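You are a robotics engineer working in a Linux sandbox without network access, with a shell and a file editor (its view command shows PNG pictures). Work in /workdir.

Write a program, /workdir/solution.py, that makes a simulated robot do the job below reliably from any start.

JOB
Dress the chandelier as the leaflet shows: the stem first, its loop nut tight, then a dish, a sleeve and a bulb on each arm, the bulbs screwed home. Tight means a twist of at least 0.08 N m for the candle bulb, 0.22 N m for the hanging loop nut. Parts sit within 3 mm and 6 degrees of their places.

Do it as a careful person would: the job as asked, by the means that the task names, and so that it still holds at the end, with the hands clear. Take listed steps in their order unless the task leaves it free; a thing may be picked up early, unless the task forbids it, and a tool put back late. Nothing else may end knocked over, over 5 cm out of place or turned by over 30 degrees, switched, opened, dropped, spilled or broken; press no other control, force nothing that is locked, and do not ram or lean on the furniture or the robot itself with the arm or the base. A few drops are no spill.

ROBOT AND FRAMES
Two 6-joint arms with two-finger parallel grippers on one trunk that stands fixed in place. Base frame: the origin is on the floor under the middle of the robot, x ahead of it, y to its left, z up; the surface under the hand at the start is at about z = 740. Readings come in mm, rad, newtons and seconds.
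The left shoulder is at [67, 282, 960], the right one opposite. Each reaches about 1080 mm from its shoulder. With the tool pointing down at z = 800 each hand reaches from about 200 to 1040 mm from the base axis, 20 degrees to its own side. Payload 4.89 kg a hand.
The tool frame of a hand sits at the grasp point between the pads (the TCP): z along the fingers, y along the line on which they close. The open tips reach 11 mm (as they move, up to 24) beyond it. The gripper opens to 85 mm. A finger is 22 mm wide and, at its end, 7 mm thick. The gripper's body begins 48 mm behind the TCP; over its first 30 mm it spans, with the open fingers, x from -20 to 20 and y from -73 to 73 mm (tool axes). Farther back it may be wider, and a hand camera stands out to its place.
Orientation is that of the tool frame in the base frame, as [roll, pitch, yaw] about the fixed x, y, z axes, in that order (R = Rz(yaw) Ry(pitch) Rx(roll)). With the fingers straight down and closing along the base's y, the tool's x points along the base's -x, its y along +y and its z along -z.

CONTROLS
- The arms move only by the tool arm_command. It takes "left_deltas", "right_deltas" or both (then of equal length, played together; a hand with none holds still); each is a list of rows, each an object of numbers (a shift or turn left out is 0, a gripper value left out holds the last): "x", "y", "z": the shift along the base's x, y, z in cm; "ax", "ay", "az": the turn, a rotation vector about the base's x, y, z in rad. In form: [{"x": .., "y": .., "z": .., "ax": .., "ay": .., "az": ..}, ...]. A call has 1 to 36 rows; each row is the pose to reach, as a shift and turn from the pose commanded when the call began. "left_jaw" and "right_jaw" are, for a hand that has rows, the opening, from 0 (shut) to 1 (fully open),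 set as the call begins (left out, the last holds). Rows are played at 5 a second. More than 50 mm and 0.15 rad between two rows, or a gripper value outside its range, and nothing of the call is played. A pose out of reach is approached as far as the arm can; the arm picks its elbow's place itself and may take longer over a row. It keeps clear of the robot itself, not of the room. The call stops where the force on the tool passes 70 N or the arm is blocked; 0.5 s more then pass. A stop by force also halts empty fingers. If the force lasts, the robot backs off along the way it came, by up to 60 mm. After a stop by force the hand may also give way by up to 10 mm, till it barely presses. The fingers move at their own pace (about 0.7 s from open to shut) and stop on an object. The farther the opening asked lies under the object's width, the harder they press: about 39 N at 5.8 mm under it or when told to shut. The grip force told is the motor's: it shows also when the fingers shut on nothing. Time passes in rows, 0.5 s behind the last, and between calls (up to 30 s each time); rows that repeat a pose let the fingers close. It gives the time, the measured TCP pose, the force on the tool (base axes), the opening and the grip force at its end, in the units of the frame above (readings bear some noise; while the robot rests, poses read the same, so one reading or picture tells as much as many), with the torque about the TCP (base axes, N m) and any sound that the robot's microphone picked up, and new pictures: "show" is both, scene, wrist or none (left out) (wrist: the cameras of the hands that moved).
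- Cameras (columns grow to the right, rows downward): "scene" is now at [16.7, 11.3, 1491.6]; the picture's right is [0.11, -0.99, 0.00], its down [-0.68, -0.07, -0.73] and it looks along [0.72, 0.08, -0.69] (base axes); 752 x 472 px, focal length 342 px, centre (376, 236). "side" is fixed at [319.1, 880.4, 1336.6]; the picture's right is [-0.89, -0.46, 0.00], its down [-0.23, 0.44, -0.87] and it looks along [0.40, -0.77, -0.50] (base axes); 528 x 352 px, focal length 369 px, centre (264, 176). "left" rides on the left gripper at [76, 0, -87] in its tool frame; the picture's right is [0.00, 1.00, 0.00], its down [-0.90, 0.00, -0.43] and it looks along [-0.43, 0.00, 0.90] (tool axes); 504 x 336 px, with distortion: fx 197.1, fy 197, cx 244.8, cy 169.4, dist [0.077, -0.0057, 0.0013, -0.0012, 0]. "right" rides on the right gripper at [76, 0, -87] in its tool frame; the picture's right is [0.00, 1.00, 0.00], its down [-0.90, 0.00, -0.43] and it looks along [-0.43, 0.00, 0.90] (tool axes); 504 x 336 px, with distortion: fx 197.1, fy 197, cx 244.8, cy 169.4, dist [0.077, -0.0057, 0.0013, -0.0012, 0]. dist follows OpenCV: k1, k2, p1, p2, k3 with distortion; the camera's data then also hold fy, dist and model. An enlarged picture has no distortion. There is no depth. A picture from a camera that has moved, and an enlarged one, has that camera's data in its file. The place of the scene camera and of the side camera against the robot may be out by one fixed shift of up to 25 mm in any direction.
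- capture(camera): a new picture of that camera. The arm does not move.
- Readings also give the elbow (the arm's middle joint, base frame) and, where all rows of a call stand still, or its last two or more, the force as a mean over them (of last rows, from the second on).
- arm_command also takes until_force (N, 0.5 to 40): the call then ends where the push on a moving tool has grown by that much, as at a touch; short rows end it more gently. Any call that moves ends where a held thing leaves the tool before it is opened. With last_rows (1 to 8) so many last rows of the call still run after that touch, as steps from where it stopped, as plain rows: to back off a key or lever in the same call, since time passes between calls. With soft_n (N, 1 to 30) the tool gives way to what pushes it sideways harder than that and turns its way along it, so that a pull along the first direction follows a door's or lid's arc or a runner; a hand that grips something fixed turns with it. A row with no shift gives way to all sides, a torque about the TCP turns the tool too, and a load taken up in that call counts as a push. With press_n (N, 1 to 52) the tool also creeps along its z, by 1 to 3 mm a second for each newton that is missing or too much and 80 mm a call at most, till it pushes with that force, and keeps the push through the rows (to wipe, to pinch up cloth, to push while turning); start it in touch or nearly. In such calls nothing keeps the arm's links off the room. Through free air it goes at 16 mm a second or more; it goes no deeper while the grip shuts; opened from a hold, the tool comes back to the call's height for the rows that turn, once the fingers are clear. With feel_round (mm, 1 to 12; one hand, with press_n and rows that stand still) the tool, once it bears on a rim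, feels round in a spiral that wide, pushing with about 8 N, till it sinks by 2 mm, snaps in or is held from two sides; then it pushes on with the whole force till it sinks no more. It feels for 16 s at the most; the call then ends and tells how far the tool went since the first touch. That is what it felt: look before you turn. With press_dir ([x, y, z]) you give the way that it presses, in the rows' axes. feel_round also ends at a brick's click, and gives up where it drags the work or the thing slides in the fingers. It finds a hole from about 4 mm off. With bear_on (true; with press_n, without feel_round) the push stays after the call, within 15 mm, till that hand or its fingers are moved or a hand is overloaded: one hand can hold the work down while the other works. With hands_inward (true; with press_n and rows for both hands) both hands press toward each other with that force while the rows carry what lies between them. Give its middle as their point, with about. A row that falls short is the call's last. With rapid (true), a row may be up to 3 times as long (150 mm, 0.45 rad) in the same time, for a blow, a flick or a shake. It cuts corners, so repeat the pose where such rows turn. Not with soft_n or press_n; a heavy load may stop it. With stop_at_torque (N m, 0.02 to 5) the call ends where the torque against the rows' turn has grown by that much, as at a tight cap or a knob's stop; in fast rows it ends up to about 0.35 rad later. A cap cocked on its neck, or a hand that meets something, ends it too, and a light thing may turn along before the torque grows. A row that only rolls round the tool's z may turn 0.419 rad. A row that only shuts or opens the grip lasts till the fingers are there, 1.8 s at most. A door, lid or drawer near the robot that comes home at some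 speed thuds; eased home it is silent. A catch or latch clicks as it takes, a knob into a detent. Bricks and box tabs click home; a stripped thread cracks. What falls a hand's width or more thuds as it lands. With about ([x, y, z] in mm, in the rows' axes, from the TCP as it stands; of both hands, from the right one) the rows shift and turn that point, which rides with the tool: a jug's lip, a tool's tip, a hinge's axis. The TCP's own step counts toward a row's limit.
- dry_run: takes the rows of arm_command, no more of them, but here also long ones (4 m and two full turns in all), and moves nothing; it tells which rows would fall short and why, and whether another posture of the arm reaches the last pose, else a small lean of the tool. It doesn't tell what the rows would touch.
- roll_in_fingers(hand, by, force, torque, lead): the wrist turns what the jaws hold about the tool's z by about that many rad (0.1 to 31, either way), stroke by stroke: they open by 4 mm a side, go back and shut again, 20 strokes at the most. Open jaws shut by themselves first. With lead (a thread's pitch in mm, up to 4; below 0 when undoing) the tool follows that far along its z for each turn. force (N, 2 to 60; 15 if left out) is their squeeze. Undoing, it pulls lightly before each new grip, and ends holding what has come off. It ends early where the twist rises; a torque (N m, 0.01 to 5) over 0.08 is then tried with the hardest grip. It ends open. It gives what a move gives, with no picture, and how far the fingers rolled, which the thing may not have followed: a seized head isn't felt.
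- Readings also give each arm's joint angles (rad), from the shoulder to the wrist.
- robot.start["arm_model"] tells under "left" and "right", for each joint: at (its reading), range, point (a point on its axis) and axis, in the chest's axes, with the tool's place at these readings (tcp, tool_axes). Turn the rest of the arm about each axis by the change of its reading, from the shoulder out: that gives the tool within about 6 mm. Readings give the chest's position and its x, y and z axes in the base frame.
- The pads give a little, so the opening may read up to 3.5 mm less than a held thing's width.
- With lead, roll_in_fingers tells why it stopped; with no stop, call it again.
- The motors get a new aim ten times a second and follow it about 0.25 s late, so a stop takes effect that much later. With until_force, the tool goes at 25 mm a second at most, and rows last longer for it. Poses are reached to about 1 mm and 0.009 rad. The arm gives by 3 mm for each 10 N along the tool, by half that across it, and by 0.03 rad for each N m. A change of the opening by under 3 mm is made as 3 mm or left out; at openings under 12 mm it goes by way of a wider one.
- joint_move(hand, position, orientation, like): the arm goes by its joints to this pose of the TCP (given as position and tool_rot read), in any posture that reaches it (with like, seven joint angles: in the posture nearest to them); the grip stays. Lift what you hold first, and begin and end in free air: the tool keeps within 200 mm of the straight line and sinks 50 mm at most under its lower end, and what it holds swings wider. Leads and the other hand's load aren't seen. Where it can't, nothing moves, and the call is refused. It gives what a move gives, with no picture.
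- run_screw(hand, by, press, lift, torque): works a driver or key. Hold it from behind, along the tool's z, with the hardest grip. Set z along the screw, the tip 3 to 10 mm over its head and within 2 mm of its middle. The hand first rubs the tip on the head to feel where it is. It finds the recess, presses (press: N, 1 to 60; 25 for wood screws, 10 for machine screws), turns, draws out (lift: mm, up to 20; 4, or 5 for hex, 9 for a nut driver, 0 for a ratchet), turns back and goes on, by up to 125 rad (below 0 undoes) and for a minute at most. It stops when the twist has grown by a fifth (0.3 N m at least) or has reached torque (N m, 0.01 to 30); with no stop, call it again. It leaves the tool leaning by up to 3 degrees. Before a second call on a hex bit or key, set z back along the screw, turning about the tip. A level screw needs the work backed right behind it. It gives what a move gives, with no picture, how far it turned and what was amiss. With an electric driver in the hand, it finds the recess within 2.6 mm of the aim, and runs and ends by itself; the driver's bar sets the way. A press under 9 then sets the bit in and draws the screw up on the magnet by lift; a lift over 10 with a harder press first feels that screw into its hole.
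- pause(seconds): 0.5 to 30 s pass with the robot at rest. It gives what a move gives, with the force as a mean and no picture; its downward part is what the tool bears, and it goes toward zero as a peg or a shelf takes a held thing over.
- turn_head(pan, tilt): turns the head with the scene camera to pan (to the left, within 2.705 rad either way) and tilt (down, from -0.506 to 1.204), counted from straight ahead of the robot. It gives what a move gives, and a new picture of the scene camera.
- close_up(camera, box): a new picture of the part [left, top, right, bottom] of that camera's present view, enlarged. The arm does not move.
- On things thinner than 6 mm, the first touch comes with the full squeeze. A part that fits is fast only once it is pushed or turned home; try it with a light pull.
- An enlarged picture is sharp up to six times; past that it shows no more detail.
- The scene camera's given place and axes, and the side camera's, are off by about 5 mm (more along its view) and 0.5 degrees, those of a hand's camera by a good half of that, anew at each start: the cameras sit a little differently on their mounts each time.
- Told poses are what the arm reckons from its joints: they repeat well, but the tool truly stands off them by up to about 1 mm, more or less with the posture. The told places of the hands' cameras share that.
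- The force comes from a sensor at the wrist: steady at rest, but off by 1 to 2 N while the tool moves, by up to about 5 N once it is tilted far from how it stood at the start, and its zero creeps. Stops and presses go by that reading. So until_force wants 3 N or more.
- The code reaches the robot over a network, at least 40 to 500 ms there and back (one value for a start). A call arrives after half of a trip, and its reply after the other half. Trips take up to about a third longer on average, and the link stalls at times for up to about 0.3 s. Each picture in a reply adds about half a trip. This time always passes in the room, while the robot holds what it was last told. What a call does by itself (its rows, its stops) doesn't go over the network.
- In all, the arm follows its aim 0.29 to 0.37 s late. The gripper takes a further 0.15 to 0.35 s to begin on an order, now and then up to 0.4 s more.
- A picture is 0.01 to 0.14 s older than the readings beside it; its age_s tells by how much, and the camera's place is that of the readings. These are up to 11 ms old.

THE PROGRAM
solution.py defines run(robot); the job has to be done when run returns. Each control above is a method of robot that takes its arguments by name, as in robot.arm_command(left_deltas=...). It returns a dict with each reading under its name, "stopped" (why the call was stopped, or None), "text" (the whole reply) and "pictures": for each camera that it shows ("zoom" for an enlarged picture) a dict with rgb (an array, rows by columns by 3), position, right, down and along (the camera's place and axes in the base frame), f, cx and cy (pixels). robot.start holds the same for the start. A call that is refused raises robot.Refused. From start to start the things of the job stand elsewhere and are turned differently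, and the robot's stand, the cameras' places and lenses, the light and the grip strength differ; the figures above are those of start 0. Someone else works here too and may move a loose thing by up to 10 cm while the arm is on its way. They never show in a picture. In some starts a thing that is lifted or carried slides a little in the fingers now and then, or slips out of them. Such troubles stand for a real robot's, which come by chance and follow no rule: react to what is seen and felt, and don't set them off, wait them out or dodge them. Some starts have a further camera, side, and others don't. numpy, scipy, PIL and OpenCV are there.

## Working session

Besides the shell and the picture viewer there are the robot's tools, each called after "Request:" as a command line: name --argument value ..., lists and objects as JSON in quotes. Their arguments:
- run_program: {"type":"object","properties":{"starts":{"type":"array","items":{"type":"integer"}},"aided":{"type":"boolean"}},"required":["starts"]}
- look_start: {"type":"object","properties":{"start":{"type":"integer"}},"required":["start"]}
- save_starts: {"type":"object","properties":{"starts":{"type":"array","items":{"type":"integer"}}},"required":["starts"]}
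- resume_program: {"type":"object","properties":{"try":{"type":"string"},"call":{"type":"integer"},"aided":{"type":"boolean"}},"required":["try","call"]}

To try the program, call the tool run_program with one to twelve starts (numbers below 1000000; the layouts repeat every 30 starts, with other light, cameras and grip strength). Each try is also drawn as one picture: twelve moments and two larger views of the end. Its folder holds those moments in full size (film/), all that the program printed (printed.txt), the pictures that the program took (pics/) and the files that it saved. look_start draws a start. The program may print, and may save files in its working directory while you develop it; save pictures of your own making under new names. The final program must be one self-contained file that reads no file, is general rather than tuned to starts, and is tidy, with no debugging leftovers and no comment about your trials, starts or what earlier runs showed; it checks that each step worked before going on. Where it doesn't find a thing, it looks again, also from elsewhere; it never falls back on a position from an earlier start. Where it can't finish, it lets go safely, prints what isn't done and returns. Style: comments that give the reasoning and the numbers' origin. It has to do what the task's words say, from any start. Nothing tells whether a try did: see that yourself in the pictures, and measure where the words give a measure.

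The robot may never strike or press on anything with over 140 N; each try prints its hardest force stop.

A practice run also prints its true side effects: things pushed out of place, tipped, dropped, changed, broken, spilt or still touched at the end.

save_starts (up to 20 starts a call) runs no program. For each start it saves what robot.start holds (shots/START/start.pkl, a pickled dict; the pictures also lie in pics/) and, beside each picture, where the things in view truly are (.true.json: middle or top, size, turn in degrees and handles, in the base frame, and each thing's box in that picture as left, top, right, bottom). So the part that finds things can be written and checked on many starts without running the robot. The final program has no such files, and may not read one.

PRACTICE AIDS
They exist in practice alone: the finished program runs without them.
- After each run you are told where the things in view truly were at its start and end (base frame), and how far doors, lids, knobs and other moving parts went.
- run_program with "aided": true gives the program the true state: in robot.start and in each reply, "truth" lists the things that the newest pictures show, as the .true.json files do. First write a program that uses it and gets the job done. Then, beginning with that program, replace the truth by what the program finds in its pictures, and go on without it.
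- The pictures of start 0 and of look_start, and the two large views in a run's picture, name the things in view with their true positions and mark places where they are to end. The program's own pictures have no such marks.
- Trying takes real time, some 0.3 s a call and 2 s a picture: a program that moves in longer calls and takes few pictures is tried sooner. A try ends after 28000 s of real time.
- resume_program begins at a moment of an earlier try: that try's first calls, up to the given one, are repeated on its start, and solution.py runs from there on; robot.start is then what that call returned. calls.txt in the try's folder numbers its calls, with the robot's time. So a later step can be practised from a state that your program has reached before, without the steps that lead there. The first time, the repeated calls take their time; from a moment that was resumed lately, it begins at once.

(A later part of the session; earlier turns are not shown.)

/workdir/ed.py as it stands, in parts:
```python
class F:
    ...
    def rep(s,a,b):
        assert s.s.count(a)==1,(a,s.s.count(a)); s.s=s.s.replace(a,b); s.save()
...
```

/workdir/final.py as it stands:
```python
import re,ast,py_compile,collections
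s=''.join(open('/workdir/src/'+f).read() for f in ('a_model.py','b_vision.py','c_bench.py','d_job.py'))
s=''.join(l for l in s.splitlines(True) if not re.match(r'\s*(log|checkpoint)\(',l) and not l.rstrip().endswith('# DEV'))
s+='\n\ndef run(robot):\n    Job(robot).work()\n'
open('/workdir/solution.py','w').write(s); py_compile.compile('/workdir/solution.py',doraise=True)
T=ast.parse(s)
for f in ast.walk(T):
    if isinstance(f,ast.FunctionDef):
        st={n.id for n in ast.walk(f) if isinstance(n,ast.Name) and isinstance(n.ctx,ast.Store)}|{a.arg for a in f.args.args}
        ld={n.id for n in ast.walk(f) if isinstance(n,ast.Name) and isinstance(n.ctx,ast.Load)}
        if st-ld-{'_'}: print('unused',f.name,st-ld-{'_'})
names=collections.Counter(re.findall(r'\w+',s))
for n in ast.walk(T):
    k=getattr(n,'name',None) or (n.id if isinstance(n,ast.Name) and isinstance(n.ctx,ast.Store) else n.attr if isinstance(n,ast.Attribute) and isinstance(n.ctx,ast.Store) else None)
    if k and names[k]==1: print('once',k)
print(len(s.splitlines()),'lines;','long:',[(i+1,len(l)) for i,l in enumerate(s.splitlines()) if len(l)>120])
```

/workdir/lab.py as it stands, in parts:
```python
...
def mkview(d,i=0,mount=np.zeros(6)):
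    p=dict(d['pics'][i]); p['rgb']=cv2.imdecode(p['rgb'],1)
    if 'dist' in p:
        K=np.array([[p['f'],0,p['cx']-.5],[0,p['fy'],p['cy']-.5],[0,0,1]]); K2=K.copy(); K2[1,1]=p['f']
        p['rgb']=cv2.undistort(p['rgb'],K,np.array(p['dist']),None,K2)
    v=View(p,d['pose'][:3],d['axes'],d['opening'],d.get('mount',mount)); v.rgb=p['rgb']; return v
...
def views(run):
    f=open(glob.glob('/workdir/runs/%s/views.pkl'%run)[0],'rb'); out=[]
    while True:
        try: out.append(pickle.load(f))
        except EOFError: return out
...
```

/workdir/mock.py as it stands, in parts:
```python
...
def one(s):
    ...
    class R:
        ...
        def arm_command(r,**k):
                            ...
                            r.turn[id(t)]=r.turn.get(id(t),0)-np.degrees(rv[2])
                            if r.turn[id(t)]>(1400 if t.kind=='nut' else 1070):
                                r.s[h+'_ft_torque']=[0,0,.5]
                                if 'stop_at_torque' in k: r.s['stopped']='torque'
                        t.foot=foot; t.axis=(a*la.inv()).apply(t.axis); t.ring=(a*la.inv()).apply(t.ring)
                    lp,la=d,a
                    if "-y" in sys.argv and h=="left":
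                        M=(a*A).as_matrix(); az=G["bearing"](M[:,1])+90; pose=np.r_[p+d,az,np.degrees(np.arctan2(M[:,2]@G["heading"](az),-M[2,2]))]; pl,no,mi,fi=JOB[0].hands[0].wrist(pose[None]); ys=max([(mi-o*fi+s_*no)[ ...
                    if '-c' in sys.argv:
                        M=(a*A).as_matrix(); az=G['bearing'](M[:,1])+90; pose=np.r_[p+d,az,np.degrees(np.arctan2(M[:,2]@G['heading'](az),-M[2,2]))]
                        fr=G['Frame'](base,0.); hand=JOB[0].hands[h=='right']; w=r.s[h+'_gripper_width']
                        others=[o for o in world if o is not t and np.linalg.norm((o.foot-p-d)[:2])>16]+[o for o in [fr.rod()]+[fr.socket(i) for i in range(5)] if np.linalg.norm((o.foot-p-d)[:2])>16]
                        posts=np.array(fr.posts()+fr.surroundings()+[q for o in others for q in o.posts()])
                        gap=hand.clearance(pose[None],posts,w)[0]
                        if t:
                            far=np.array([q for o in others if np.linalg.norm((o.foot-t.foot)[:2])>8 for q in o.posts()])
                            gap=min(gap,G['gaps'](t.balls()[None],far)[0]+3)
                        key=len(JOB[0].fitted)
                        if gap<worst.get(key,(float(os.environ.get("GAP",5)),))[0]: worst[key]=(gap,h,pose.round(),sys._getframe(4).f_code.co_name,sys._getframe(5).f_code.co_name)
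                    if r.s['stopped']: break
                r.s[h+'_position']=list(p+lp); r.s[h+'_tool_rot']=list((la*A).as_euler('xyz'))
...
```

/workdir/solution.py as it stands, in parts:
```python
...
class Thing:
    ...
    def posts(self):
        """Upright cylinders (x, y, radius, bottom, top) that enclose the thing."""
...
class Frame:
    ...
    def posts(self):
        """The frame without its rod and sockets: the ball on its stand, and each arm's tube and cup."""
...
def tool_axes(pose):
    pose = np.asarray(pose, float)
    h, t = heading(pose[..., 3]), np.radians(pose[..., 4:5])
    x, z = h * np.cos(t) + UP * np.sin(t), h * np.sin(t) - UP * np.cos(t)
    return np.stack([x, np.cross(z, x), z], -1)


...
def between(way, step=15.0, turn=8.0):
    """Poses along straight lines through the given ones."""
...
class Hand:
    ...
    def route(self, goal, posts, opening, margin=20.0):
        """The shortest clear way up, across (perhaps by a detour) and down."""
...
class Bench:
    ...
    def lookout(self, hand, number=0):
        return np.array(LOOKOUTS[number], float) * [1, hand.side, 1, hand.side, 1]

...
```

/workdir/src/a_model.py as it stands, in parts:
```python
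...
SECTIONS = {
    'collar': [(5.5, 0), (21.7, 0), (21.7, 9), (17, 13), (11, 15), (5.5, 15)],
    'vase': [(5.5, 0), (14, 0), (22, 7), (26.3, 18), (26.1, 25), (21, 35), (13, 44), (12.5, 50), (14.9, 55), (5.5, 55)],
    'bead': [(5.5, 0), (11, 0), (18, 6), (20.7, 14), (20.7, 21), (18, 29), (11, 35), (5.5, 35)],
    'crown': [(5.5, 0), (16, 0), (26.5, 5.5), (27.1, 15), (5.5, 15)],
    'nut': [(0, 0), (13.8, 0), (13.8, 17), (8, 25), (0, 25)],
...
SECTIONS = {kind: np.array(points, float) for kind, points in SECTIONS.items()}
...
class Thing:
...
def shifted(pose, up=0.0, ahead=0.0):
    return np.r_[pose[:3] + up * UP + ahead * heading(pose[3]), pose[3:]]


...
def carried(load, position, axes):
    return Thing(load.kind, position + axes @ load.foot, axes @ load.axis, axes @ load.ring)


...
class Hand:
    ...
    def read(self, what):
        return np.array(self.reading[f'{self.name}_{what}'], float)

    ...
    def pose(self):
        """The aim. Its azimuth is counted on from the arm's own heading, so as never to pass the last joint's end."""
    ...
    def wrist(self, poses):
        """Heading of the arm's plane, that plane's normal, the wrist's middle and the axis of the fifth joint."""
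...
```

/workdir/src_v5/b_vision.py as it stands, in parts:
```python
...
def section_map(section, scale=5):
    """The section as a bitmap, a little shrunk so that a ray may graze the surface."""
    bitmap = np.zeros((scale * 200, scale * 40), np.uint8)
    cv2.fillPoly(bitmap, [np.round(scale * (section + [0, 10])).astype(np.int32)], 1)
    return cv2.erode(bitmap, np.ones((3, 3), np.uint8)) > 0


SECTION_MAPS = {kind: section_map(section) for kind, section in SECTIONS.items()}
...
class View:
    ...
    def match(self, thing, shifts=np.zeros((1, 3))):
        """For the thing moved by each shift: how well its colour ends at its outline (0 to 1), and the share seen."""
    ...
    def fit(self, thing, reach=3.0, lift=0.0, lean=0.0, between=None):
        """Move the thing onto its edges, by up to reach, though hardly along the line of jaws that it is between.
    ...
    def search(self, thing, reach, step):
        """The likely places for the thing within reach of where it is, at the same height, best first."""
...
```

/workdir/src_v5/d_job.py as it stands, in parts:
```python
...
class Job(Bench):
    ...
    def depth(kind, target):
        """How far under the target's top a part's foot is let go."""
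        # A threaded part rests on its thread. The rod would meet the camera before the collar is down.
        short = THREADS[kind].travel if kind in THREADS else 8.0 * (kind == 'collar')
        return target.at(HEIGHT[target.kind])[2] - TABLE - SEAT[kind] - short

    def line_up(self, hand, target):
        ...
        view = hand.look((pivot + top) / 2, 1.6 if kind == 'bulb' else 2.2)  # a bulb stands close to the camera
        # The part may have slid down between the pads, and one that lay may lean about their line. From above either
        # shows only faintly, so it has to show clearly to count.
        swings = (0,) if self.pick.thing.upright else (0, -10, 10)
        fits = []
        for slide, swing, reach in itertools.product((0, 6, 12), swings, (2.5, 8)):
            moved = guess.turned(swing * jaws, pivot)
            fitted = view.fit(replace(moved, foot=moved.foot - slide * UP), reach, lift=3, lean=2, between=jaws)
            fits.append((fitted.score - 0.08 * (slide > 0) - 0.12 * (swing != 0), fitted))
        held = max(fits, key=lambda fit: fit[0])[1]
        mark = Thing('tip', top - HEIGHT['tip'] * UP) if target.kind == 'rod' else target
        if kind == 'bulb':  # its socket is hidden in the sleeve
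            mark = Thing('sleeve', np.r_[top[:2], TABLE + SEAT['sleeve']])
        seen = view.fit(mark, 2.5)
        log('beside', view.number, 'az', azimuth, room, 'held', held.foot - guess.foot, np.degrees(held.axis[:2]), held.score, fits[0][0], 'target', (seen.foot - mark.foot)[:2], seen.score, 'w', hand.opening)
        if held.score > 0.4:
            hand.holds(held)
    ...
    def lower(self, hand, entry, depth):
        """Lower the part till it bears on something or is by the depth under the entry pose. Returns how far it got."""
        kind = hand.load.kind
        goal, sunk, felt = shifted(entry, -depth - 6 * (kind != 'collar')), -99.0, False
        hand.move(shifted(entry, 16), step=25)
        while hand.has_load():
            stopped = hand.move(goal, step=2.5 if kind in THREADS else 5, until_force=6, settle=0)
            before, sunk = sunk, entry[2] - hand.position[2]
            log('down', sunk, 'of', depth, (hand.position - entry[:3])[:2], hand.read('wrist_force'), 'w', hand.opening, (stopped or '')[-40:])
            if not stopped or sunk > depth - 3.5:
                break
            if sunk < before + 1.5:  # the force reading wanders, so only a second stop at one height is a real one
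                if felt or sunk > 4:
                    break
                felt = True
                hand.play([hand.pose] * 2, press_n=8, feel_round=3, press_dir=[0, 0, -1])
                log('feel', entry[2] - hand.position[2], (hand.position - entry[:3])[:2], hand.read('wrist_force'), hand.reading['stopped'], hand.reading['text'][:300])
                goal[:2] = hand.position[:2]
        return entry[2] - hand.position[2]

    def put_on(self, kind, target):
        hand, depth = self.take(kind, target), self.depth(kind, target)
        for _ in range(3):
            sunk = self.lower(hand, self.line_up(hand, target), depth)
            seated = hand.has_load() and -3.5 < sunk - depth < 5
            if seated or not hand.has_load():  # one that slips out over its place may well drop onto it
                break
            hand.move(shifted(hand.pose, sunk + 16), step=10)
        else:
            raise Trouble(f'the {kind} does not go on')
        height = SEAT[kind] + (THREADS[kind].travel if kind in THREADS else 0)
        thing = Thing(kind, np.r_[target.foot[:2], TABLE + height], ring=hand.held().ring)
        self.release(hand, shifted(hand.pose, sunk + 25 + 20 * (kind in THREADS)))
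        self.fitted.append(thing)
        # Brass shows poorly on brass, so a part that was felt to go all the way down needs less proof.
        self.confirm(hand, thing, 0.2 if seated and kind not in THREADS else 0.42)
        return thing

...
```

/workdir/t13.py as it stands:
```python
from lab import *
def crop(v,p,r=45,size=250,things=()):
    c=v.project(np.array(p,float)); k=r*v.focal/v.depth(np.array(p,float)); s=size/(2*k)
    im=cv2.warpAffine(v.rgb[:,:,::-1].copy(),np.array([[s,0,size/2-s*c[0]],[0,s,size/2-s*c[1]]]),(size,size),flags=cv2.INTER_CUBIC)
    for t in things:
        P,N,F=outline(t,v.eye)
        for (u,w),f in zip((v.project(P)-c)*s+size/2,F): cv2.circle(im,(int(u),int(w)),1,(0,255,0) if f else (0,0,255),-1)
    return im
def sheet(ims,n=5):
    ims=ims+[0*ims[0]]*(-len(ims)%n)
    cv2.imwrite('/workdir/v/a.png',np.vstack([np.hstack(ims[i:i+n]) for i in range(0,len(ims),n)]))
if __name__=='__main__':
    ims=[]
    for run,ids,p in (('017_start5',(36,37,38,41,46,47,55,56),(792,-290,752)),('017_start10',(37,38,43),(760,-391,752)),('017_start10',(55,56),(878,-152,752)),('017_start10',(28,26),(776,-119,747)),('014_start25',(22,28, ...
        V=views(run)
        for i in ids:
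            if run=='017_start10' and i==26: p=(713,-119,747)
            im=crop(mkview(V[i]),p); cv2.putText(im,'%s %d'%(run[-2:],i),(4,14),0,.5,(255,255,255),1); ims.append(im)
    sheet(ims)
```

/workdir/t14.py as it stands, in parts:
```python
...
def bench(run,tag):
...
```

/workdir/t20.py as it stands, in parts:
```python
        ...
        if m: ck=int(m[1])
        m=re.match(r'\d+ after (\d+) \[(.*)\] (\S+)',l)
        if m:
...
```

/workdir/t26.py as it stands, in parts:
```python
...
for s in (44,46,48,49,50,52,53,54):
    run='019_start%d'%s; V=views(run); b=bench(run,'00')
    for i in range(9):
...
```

```bash
cd /workdir && python3 - <<'E'
import re,glob,collections,numpy as np
S=collections.defaultdict(list)
for f in sorted(glob.glob('runs/01[69]*/printed.txt')):
    L=[x for x in open(f).read().splitlines() if re.match(r'\d+ [a-zA-Z=]',x)]; kind=''
    for i,l in enumerate(L):
        m=re.search(r' plan (\w+)\[.*',l)
        if m: kind=m[1]
        m=re.search(r'beside.*held \[\s*(\S+)\s+(\S+)\s+(\S+?)\s*\]',l)
        if m:
            d=L[i+1:i+40]; k=next((j for j,x in enumerate(d) if not re.match(r'\d+ (down|feel)',x)),0)
            downs=[re.search(r'down (\S+) of (\S+)',x) for x in d[:k]]; downs=[float(x[1])-float(x[2]) for x in downs if x]
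            a=re.search(r'after \d+ \[\s*(\S+)\s+(\S+)\s+(\S+?)\s*\]',d[k])
            if downs: S[kind].append((downs[-1],float(m[3]),float(a[3]) if a else np.nan))
for k,v in S.items():
    v=np.array(v); print(k,len(v),'down',np.percentile(v[:,0],[0,10,50,90,100]).round(1),'after z',np.nanpercentile(v[:,2],[0,10,50,90,100]).round(1))
print(S['bead']); print(S['vase'])
E
grep -A14 "CK 00" runs/019_start53/printed.txt | cut -c1-150;  grep -A24 "CK 02" runs/019_start53/printed.txt | cut -c1-150
```

```text
collar 12 down [-0.4 -0.3 -0.   0.3  0.5] after z [-0.4 -0.3  0.2  0.9  1. ]
vase 12 down [-1.2 -0.9 -0.7 -0.3 -0.3] after z [1.1 1.3 2.  2.4 2.6]
bead 13 down [-3.8 -3.1 -2.  -1.3 -1.1] after z [3.4 3.5 3.8 4.  4.2]
crown 12 down [-2.  -0.3  0.3  1.2  1.6] after z [0.1 0.2 0.4 1.1 1.5]
nut 13 down [-0.7 -0.4  0.4  0.9  5.8] after z [-0.4 -0.3  0.2  0.5  0.5]
dish 60 down [-0.3  0.2  0.4  0.8  1.3] after z [-1.4 -1.1 -0.9 -0.6 -0.5]
sleeve 60 down [-0.4 -0.1  0.3  0.8  1.4] after z [-1.6 -1.4 -1.  -0.7 -0.6]
bulb 60 down [-0.8 -0.6 -0.   1.2  1.6] after z [-0.2  0.1  0.4  0.8  2.3]
[(-1.2899999999999991, 1.0, 3.5), (-1.9600000000000009, 1.7, 3.9), (-2.1700000000000017, 1.8, 3.5), (-1.1400000000000006, 1.1, 3.7), (-2.219999999999999, 2.2, 3.4), (-3.759999999999998, -3.7, nan), (-2.75, -0.8, 4.0), (-2.1799999999999997, 2.0, 3.6), (-1.4500000000000028, 1.4, 3.9), (-1.8900000000000006, 1.7, 3.9), (-2.039999999999999, 1.8, 3.6), (-3.229999999999997, 0.8, 4.0), (-1.6700000000000017, 1.3, 4.2)]
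[(-0.7900000000000063, 0.9, 2.4), (-0.9099999999999966, 0.9, 1.8), (-0.5499999999999972, 0.7, 2.0), (-0.29000000000000625, 0.8, 1.5), (-0.6899999999999977, 0.8, 1.1), (-0.8900000000000006, 0.5, 2.3), (-0.3400000000000034, -0.1, 1.3), (-0.5, 0.3, 1.9), (-0.9200000000000017, 0.7, 2.6), (-0.3400000000000034, -0.0, 1.5), (-0.8199999999999932, 0.8, 2.1), (-1.2199999999999989, 1.0, 2.3)]
41 == CK 00 20
41 plan collar[ 683.3 -104.3  739.9] s0.75 right [30. 35.] [0. 0.] 11.70
79 shut 9 collar[ 683.5 -105.6  739.9] s0.77 [0.3 0.  0.6] w 42.10 30.3
85 beside 10 az 70.00 12.00 held [ 0.4 -0.4  1.1] [-0.   0.1] 0.77 0.77 target [0.5 0.4] 0.76 w 42.10
94 down 124.96 of 125.00 [0.4 0.1] [ 0.9 -0.4  1.2] w 42.10 
98 after 11 [0.3 0.2 0.4] 0.51 0.73
98 == CK 01 31
98 plan vase[ 699.6 -273.1  739.7] s0.75 right [15. 35.] [0. 0.] 11.70
103 not there 12 [vase[ 781.8 -230.2  739.9] s0.84]
103 plan vase[ 781.8 -230.2  739.9] s0.84 right [35. 35.] [0. 0.] 11.70
117 shut 13 vase[ 781.6 -229.7  740.1] s0.72 [ 0.1 -0.6 -0. ] w 52.30 30.9
123 beside 14 az 65.00 12.00 held [ 0.5 -0.4  0.8] [0.2 0.7] 0.64 0.64 target [0.3 0.1] 0.76 w 52.30
132 down 117.18 of 118.00 [0.4 0.3] [ 1.4 -0.6  2.5] w 52.30 row's line, as far along as the tool got
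135 after 15 [0.8 0.9 2.1] 0.71 0.88
135 == CK 02 44
135 == CK 02 44
135 plan bead[ 748.  -409.2  740.3] s0.83 right [ 5. 35.] [0. 0.] 11.70
149 shut 16 bead[ 747.9 -409.8  740.3] s0.80 [0.3 0.1 0.5] w 40.60 30.1
156 beside 17 az 50.00 12.00 held [-0.2 -1.4  0.8] [-0.8 -1.7] 0.76 0.76 target [ 0.5 -0.1] 0.74 w 40.20
162 down 59.77 of 63.00 [0.  0.4] [0.5 0.  1.7] w 40.20 row's line, as far along as the tool got
165 after 18 [0.1 0.6 4. ] 0.76 1.00
165 == CK 03 55
165 plan crown[ 808.6 -163.5  740.1] s0.60 right [25. 35.] [0. 0.] 11.70
179 shut 19 crown[ 807.9 -163.8  740. ] s0.66 [-0.2 -0.3  0.3] w 56.20 30.2
184 beside 20 az 50.00 12.00 held [ 0.8 -0.9 -0.3] [-0.2 -0.4] 0.67 0.67 target [ 0.5 -0.2] 0.72 w 56.20
190 down 27.97 of 28.00 [0.1 0.3] [1.  0.2 2. ] w 56.20 row's line, as far along as the tool got
193 after 21 [0.3 0.6 0.3] 0.70 0.98
193 == CK 04 66
193 plan nut[ 799.3 -337.8  739.7] s0.73 ring-40,0 right [285.  35.] [0. 0.] 9.70
212 shut 22 nut[ 799.  -337.9  739.9] s0.77 ring140,0 [-0.2 -0.3  0.2] w 27.70 30.8
225 beside 23 az 50.00 12.00 held [-0.5 -2.1 -0.2] [0.2 0.1] 0.75 0.75 target [0.6 0.1] 0.69 w 27.70
231 down 7.29 of 7.20 [-0.1 -0.3] [0.9 0.  1.7] w 27.70 row's line, as far along as the tool got
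234 after 24 [ 0.6 -0.3  0.1] 0.77 1.00
234 arc left 0 -35.00 -355.00
242 after 25 [ 0.2 -0.1  0.5] 0.73 1.00
252 stroke -94.74 -355.00 1132 w 6.20 [0.6 0.9 0.1] 1.00 
261 stroke -174.94 -355.00 952 w 6.20 [0.8 1.3 0.5] -1.00 
269 stroke -174.97 -355.00 772 w 6.20 [-3.5  0.8  1.1] 4.00 
278 stroke -175.04 -355.00 592 w 6.20 [ 0.4  0.8 -0.7] 0.00 
286 stroke -175.03 -355.00 412 w 6.20 [ 0.  -0.1 -0.7] -3.00 
```

```bash
cd /workdir && cat > t32.py <<'E'
from t14 import *
import lab,re
base=SECTIONS['bead'].copy()
for k in (1.0,1.015,1.025,1.035):
    sec=base.copy(); sec[1:-1,0]*=k; SECTIONS['bead'][:]=sec; SECTION_MAPS['bead']=section_map(sec); out=[]
    for s in (44,48,49,50,52,54):
        run='019_start%d'%s; L=open('runs/%s/printed.txt'%run).read(); L=L[L.index('CK 02'):L.index('CK 03')]; V=views(run); b=bench(run,'03')
        a=int(re.findall(r'after (\d+)',L)[-1]); t=b.fitted[-1]; f=mkview(V[a]).fit(t,3,lift=4)
        d=V[int(re.findall(r'beside (\d+)',L)[0])]; g=carried(Thing(**d['load']),d['pose'][:3],d['axes']); h=mkview(d).fit(g,2.5,lift=3,lean=2,between=d['axes'][:,1])
        out.append([(f.foot-t.foot)[2],f.score,(h.foot-g.foot)[2],h.score])
    print(k,np.mean(out,0),np.std(out,0))
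E
python3 t32.py
```

```text
1.0 [3.78 0.79 1.75 0.81] [0.25 0.03 0.31 0.02]
1.015 [1.35 0.78 0.9  0.8 ] [0.27 0.02 0.3  0.03]
1.025 [-0.09  0.77  0.25  0.79] [0.28 0.02 0.17 0.02]
1.035 [-1.16  0.76 -0.29  0.79] [0.37 0.01 0.13 0.02]
```

```bash
cd /workdir && cat > e6.py <<'E'
from ed import F
a=F('a_model.py')
a.rep("[(5.5, 0), (11, 0), (18, 6), (20.7, 14), (20.7, 21), (18, 29), (11, 35), (5.5, 35)]","[(5.5, 0), (11.3, 0), (18.4, 6), (21.2, 14), (21.2, 21), (18.4, 29), (11.3, 35), (5.5, 35)]")
d=F('d_job.py')
d.rep("fits.append((fitted.score - 0.08 * (slide > 0) - 0.12 * (swing != 0), fitted))","fits.append((fitted.score - 0.12 * (slide > 0) - 0.12 * (swing != 0), fitted))")
d.rep("""            if not stopped or sunk > depth - 3.5:
                break
            if sunk < before + 1.5:""","""            if not stopped and kind != 'collar' and entry[2] - goal[2] < depth + 15:
                goal = shifted(goal, -6)  # it sits higher in the fingers than it seemed to
            elif not stopped or sunk > depth - 3.5:
                break
            elif sunk < before + 1.5:""")
d.rep("-3.5 < sunk - depth < 5\n","-3.5 < sunk - depth < 16\n")
d.rep('''"""Lower the part till it bears on something or is by the depth under the entry pose. Returns how far it got."""''',
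      '''"""Lower the part till it bears on something, which should be this far under the entry. Returns how far it got."""''')
s=open('/workdir/mock.py').read()
s=s.replace("                    if '-c' in sys.argv:\n","""                    if '-c' in sys.argv:
                        M=(a*A).as_matrix(); az=G['bearing'](M[:,1])+90; pose=np.r_[p+d,az,np.degrees(np.arctan2(M[:,2]@G['heading'](az),-M[2,2]))]; hand=JOB[0].hands[h=='right']
                        pl,no,mi,fi=hand.wrist(pose[None]); over=np.linalg.norm(np.cross(mi-hand.wrist_step*fi-hand.shoulder,no))-hand.arm_length; key='reach%d'%len(JOB[0].fitted)
                        if over>worst.get(key,(-1,))[0]: worst[key]=(over,h,pose.round(),sys._getframe(3).f_code.co_name,sys._getframe(4).f_code.co_name)
""",1)
open('/workdir/mock.py','w').write(s)
E
python3 e6.py; python3 final.py; sed -n '/def lower/,/def put_on/p' solution.py;  (GAP=2 python3 mock.py -c 2 3 4 6 > /tmp/m0.txt 2>&1 & GAP=2 python3 mock.py -c 26 27 28 29 > /tmp/m1.txt 2>&1; wait); cat /tmp/m0.txt /tmp/m1.txt
```

```text
unused lookout {'self'}
unused check_load {'self'}
unused release {'self'}
unused lower {'self'}
once run
once numpy
1438 lines; long: [(1245, 122)]
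    def lower(self, hand, entry, depth):
        """Lower the part till it bears on something, which should be this far under the entry. Returns how far it got."""
        kind = hand.load.kind
        goal, sunk, felt = shifted(entry, -depth - 6 * (kind != 'collar')), -99.0, False
        hand.move(shifted(entry, 16), step=25)
        while hand.has_load():
            stopped = hand.move(goal, step=2.5 if kind in THREADS else 5, until_force=6, settle=0)
            before, sunk = sunk, entry[2] - hand.position[2]
            if not stopped and kind != 'collar' and entry[2] - goal[2] < depth + 15:
                goal = shifted(goal, -6)  # it sits higher in the fingers than it seemed to
            elif not stopped or sunk > depth - 3.5:
                break
            elif sunk < before + 1.5:  # the force reading wanders, so only a second stop at one height is a real one
                if felt or sunk > 4:
                    break
                felt = True
                hand.play([hand.pose] * 2, press_n=8, feel_round=3, press_dir=[0, 0, -1])
                goal[:2] = hand.position[:2]
        return entry[2] - hand.position[2]

    def put_on(self, kind, target):
The chandelier is dressed.
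2 sim 1138 s, cpu 25 s, calls 347, pics 75, on frame 20
The chandelier is dressed.
3 sim 1145 s, cpu 26 s, calls 349, pics 75, on frame 20
The chandelier is dressed.
4 sim 1144 s, cpu 24 s, calls 348, pics 75, on frame 20
The chandelier is dressed.
6 sim 1140 s, cpu 22 s, calls 346, pics 75, on frame 20
The chandelier is dressed.
26 sim 1129 s, cpu 26 s, calls 346, pics 75, on frame 20
The chandelier is dressed.
27 sim 1128 s, cpu 23 s, calls 346, pics 75, on frame 20
The chandelier is dressed.
28 sim 1138 s, cpu 27 s, calls 347, pics 75, on frame 20
The chandelier is dressed.
29 sim 1138 s, cpu 20 s, calls 347, pics 75, on frame 20
```

```bash
cd /workdir && python3 - <<'E'
from ed import F
d=F('d_job.py')
d.rep('''"""Lower the part till it bears on something, which should be this far under the entry. Returns how far it got."""''','''"""Lower the part till it bears on something, if all is well at this depth. Returns how far it got."""''')
E
cat > t33.py <<'E'
from t14 import *
b=bench('019_start46','16'); h=b.hands[1]
b.fitted.append(Thing('bulb',np.r_[879,149,740+137.7]))
def over(P):
    pl,no,mi,fi=h.wrist(P); return np.linalg.norm(np.cross(mi-h.wrist_step*fi-h.shoulder,no),axis=-1)-h.arm_length
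for dz,tilt in itertools.product((-10,0,10,20,30),(35,40)):
    p=np.r_[880.2,147.8,980+dz,355,tilt]; h.aim=(p[:3],tool_axes(p))
    way=h.route(b.lookout(h),b.posts(),46); o=over(between([h.pose]+way,10,6)); print(dz,tilt,'start %.1f max after %.1f'%(o[0],o[1:].max()),way[0])
E
python3 t33.py; python3 final.py; rm -rf src_v6; cp -r src src_v6; cp solution.py final_v6.py
```

```text
-10 35 start -3.5 max after -5.3 [ 839.09  119.34 1090.    355.     35.  ]
-10 40 start -14.8 max after -16.8 [ 839.09  119.34 1090.    355.     40.  ]
0 35 start -1.5 max after -3.5 [ 839.09  119.34 1090.    355.     35.  ]
0 40 start -13.0 max after -15.1 [ 839.09  119.34 1090.    355.     40.  ]
10 35 start 0.7 max after -3.0 [ 839.09  119.34 1060.    355.     35.  ]
10 40 start -11.0 max after -14.9 [ 839.09  119.34 1060.    355.     40.  ]
20 35 start 2.9 max after -1.4 [ 839.09  119.34 1060.    355.     35.  ]
20 40 start -9.0 max after -13.5 [ 839.09  119.34 1060.    355.     40.  ]
30 35 start 5.3 max after 0.7 [ 839.09  119.34 1060.    355.     35.  ]
30 40 start -6.8 max after -11.5 [ 839.09  119.34 1060.    355.     40.  ]
unused lookout {'self'}
unused check_load {'self'}
unused release {'self'}
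unused lower {'self'}
once run
once numpy
1438 lines; long: []
```

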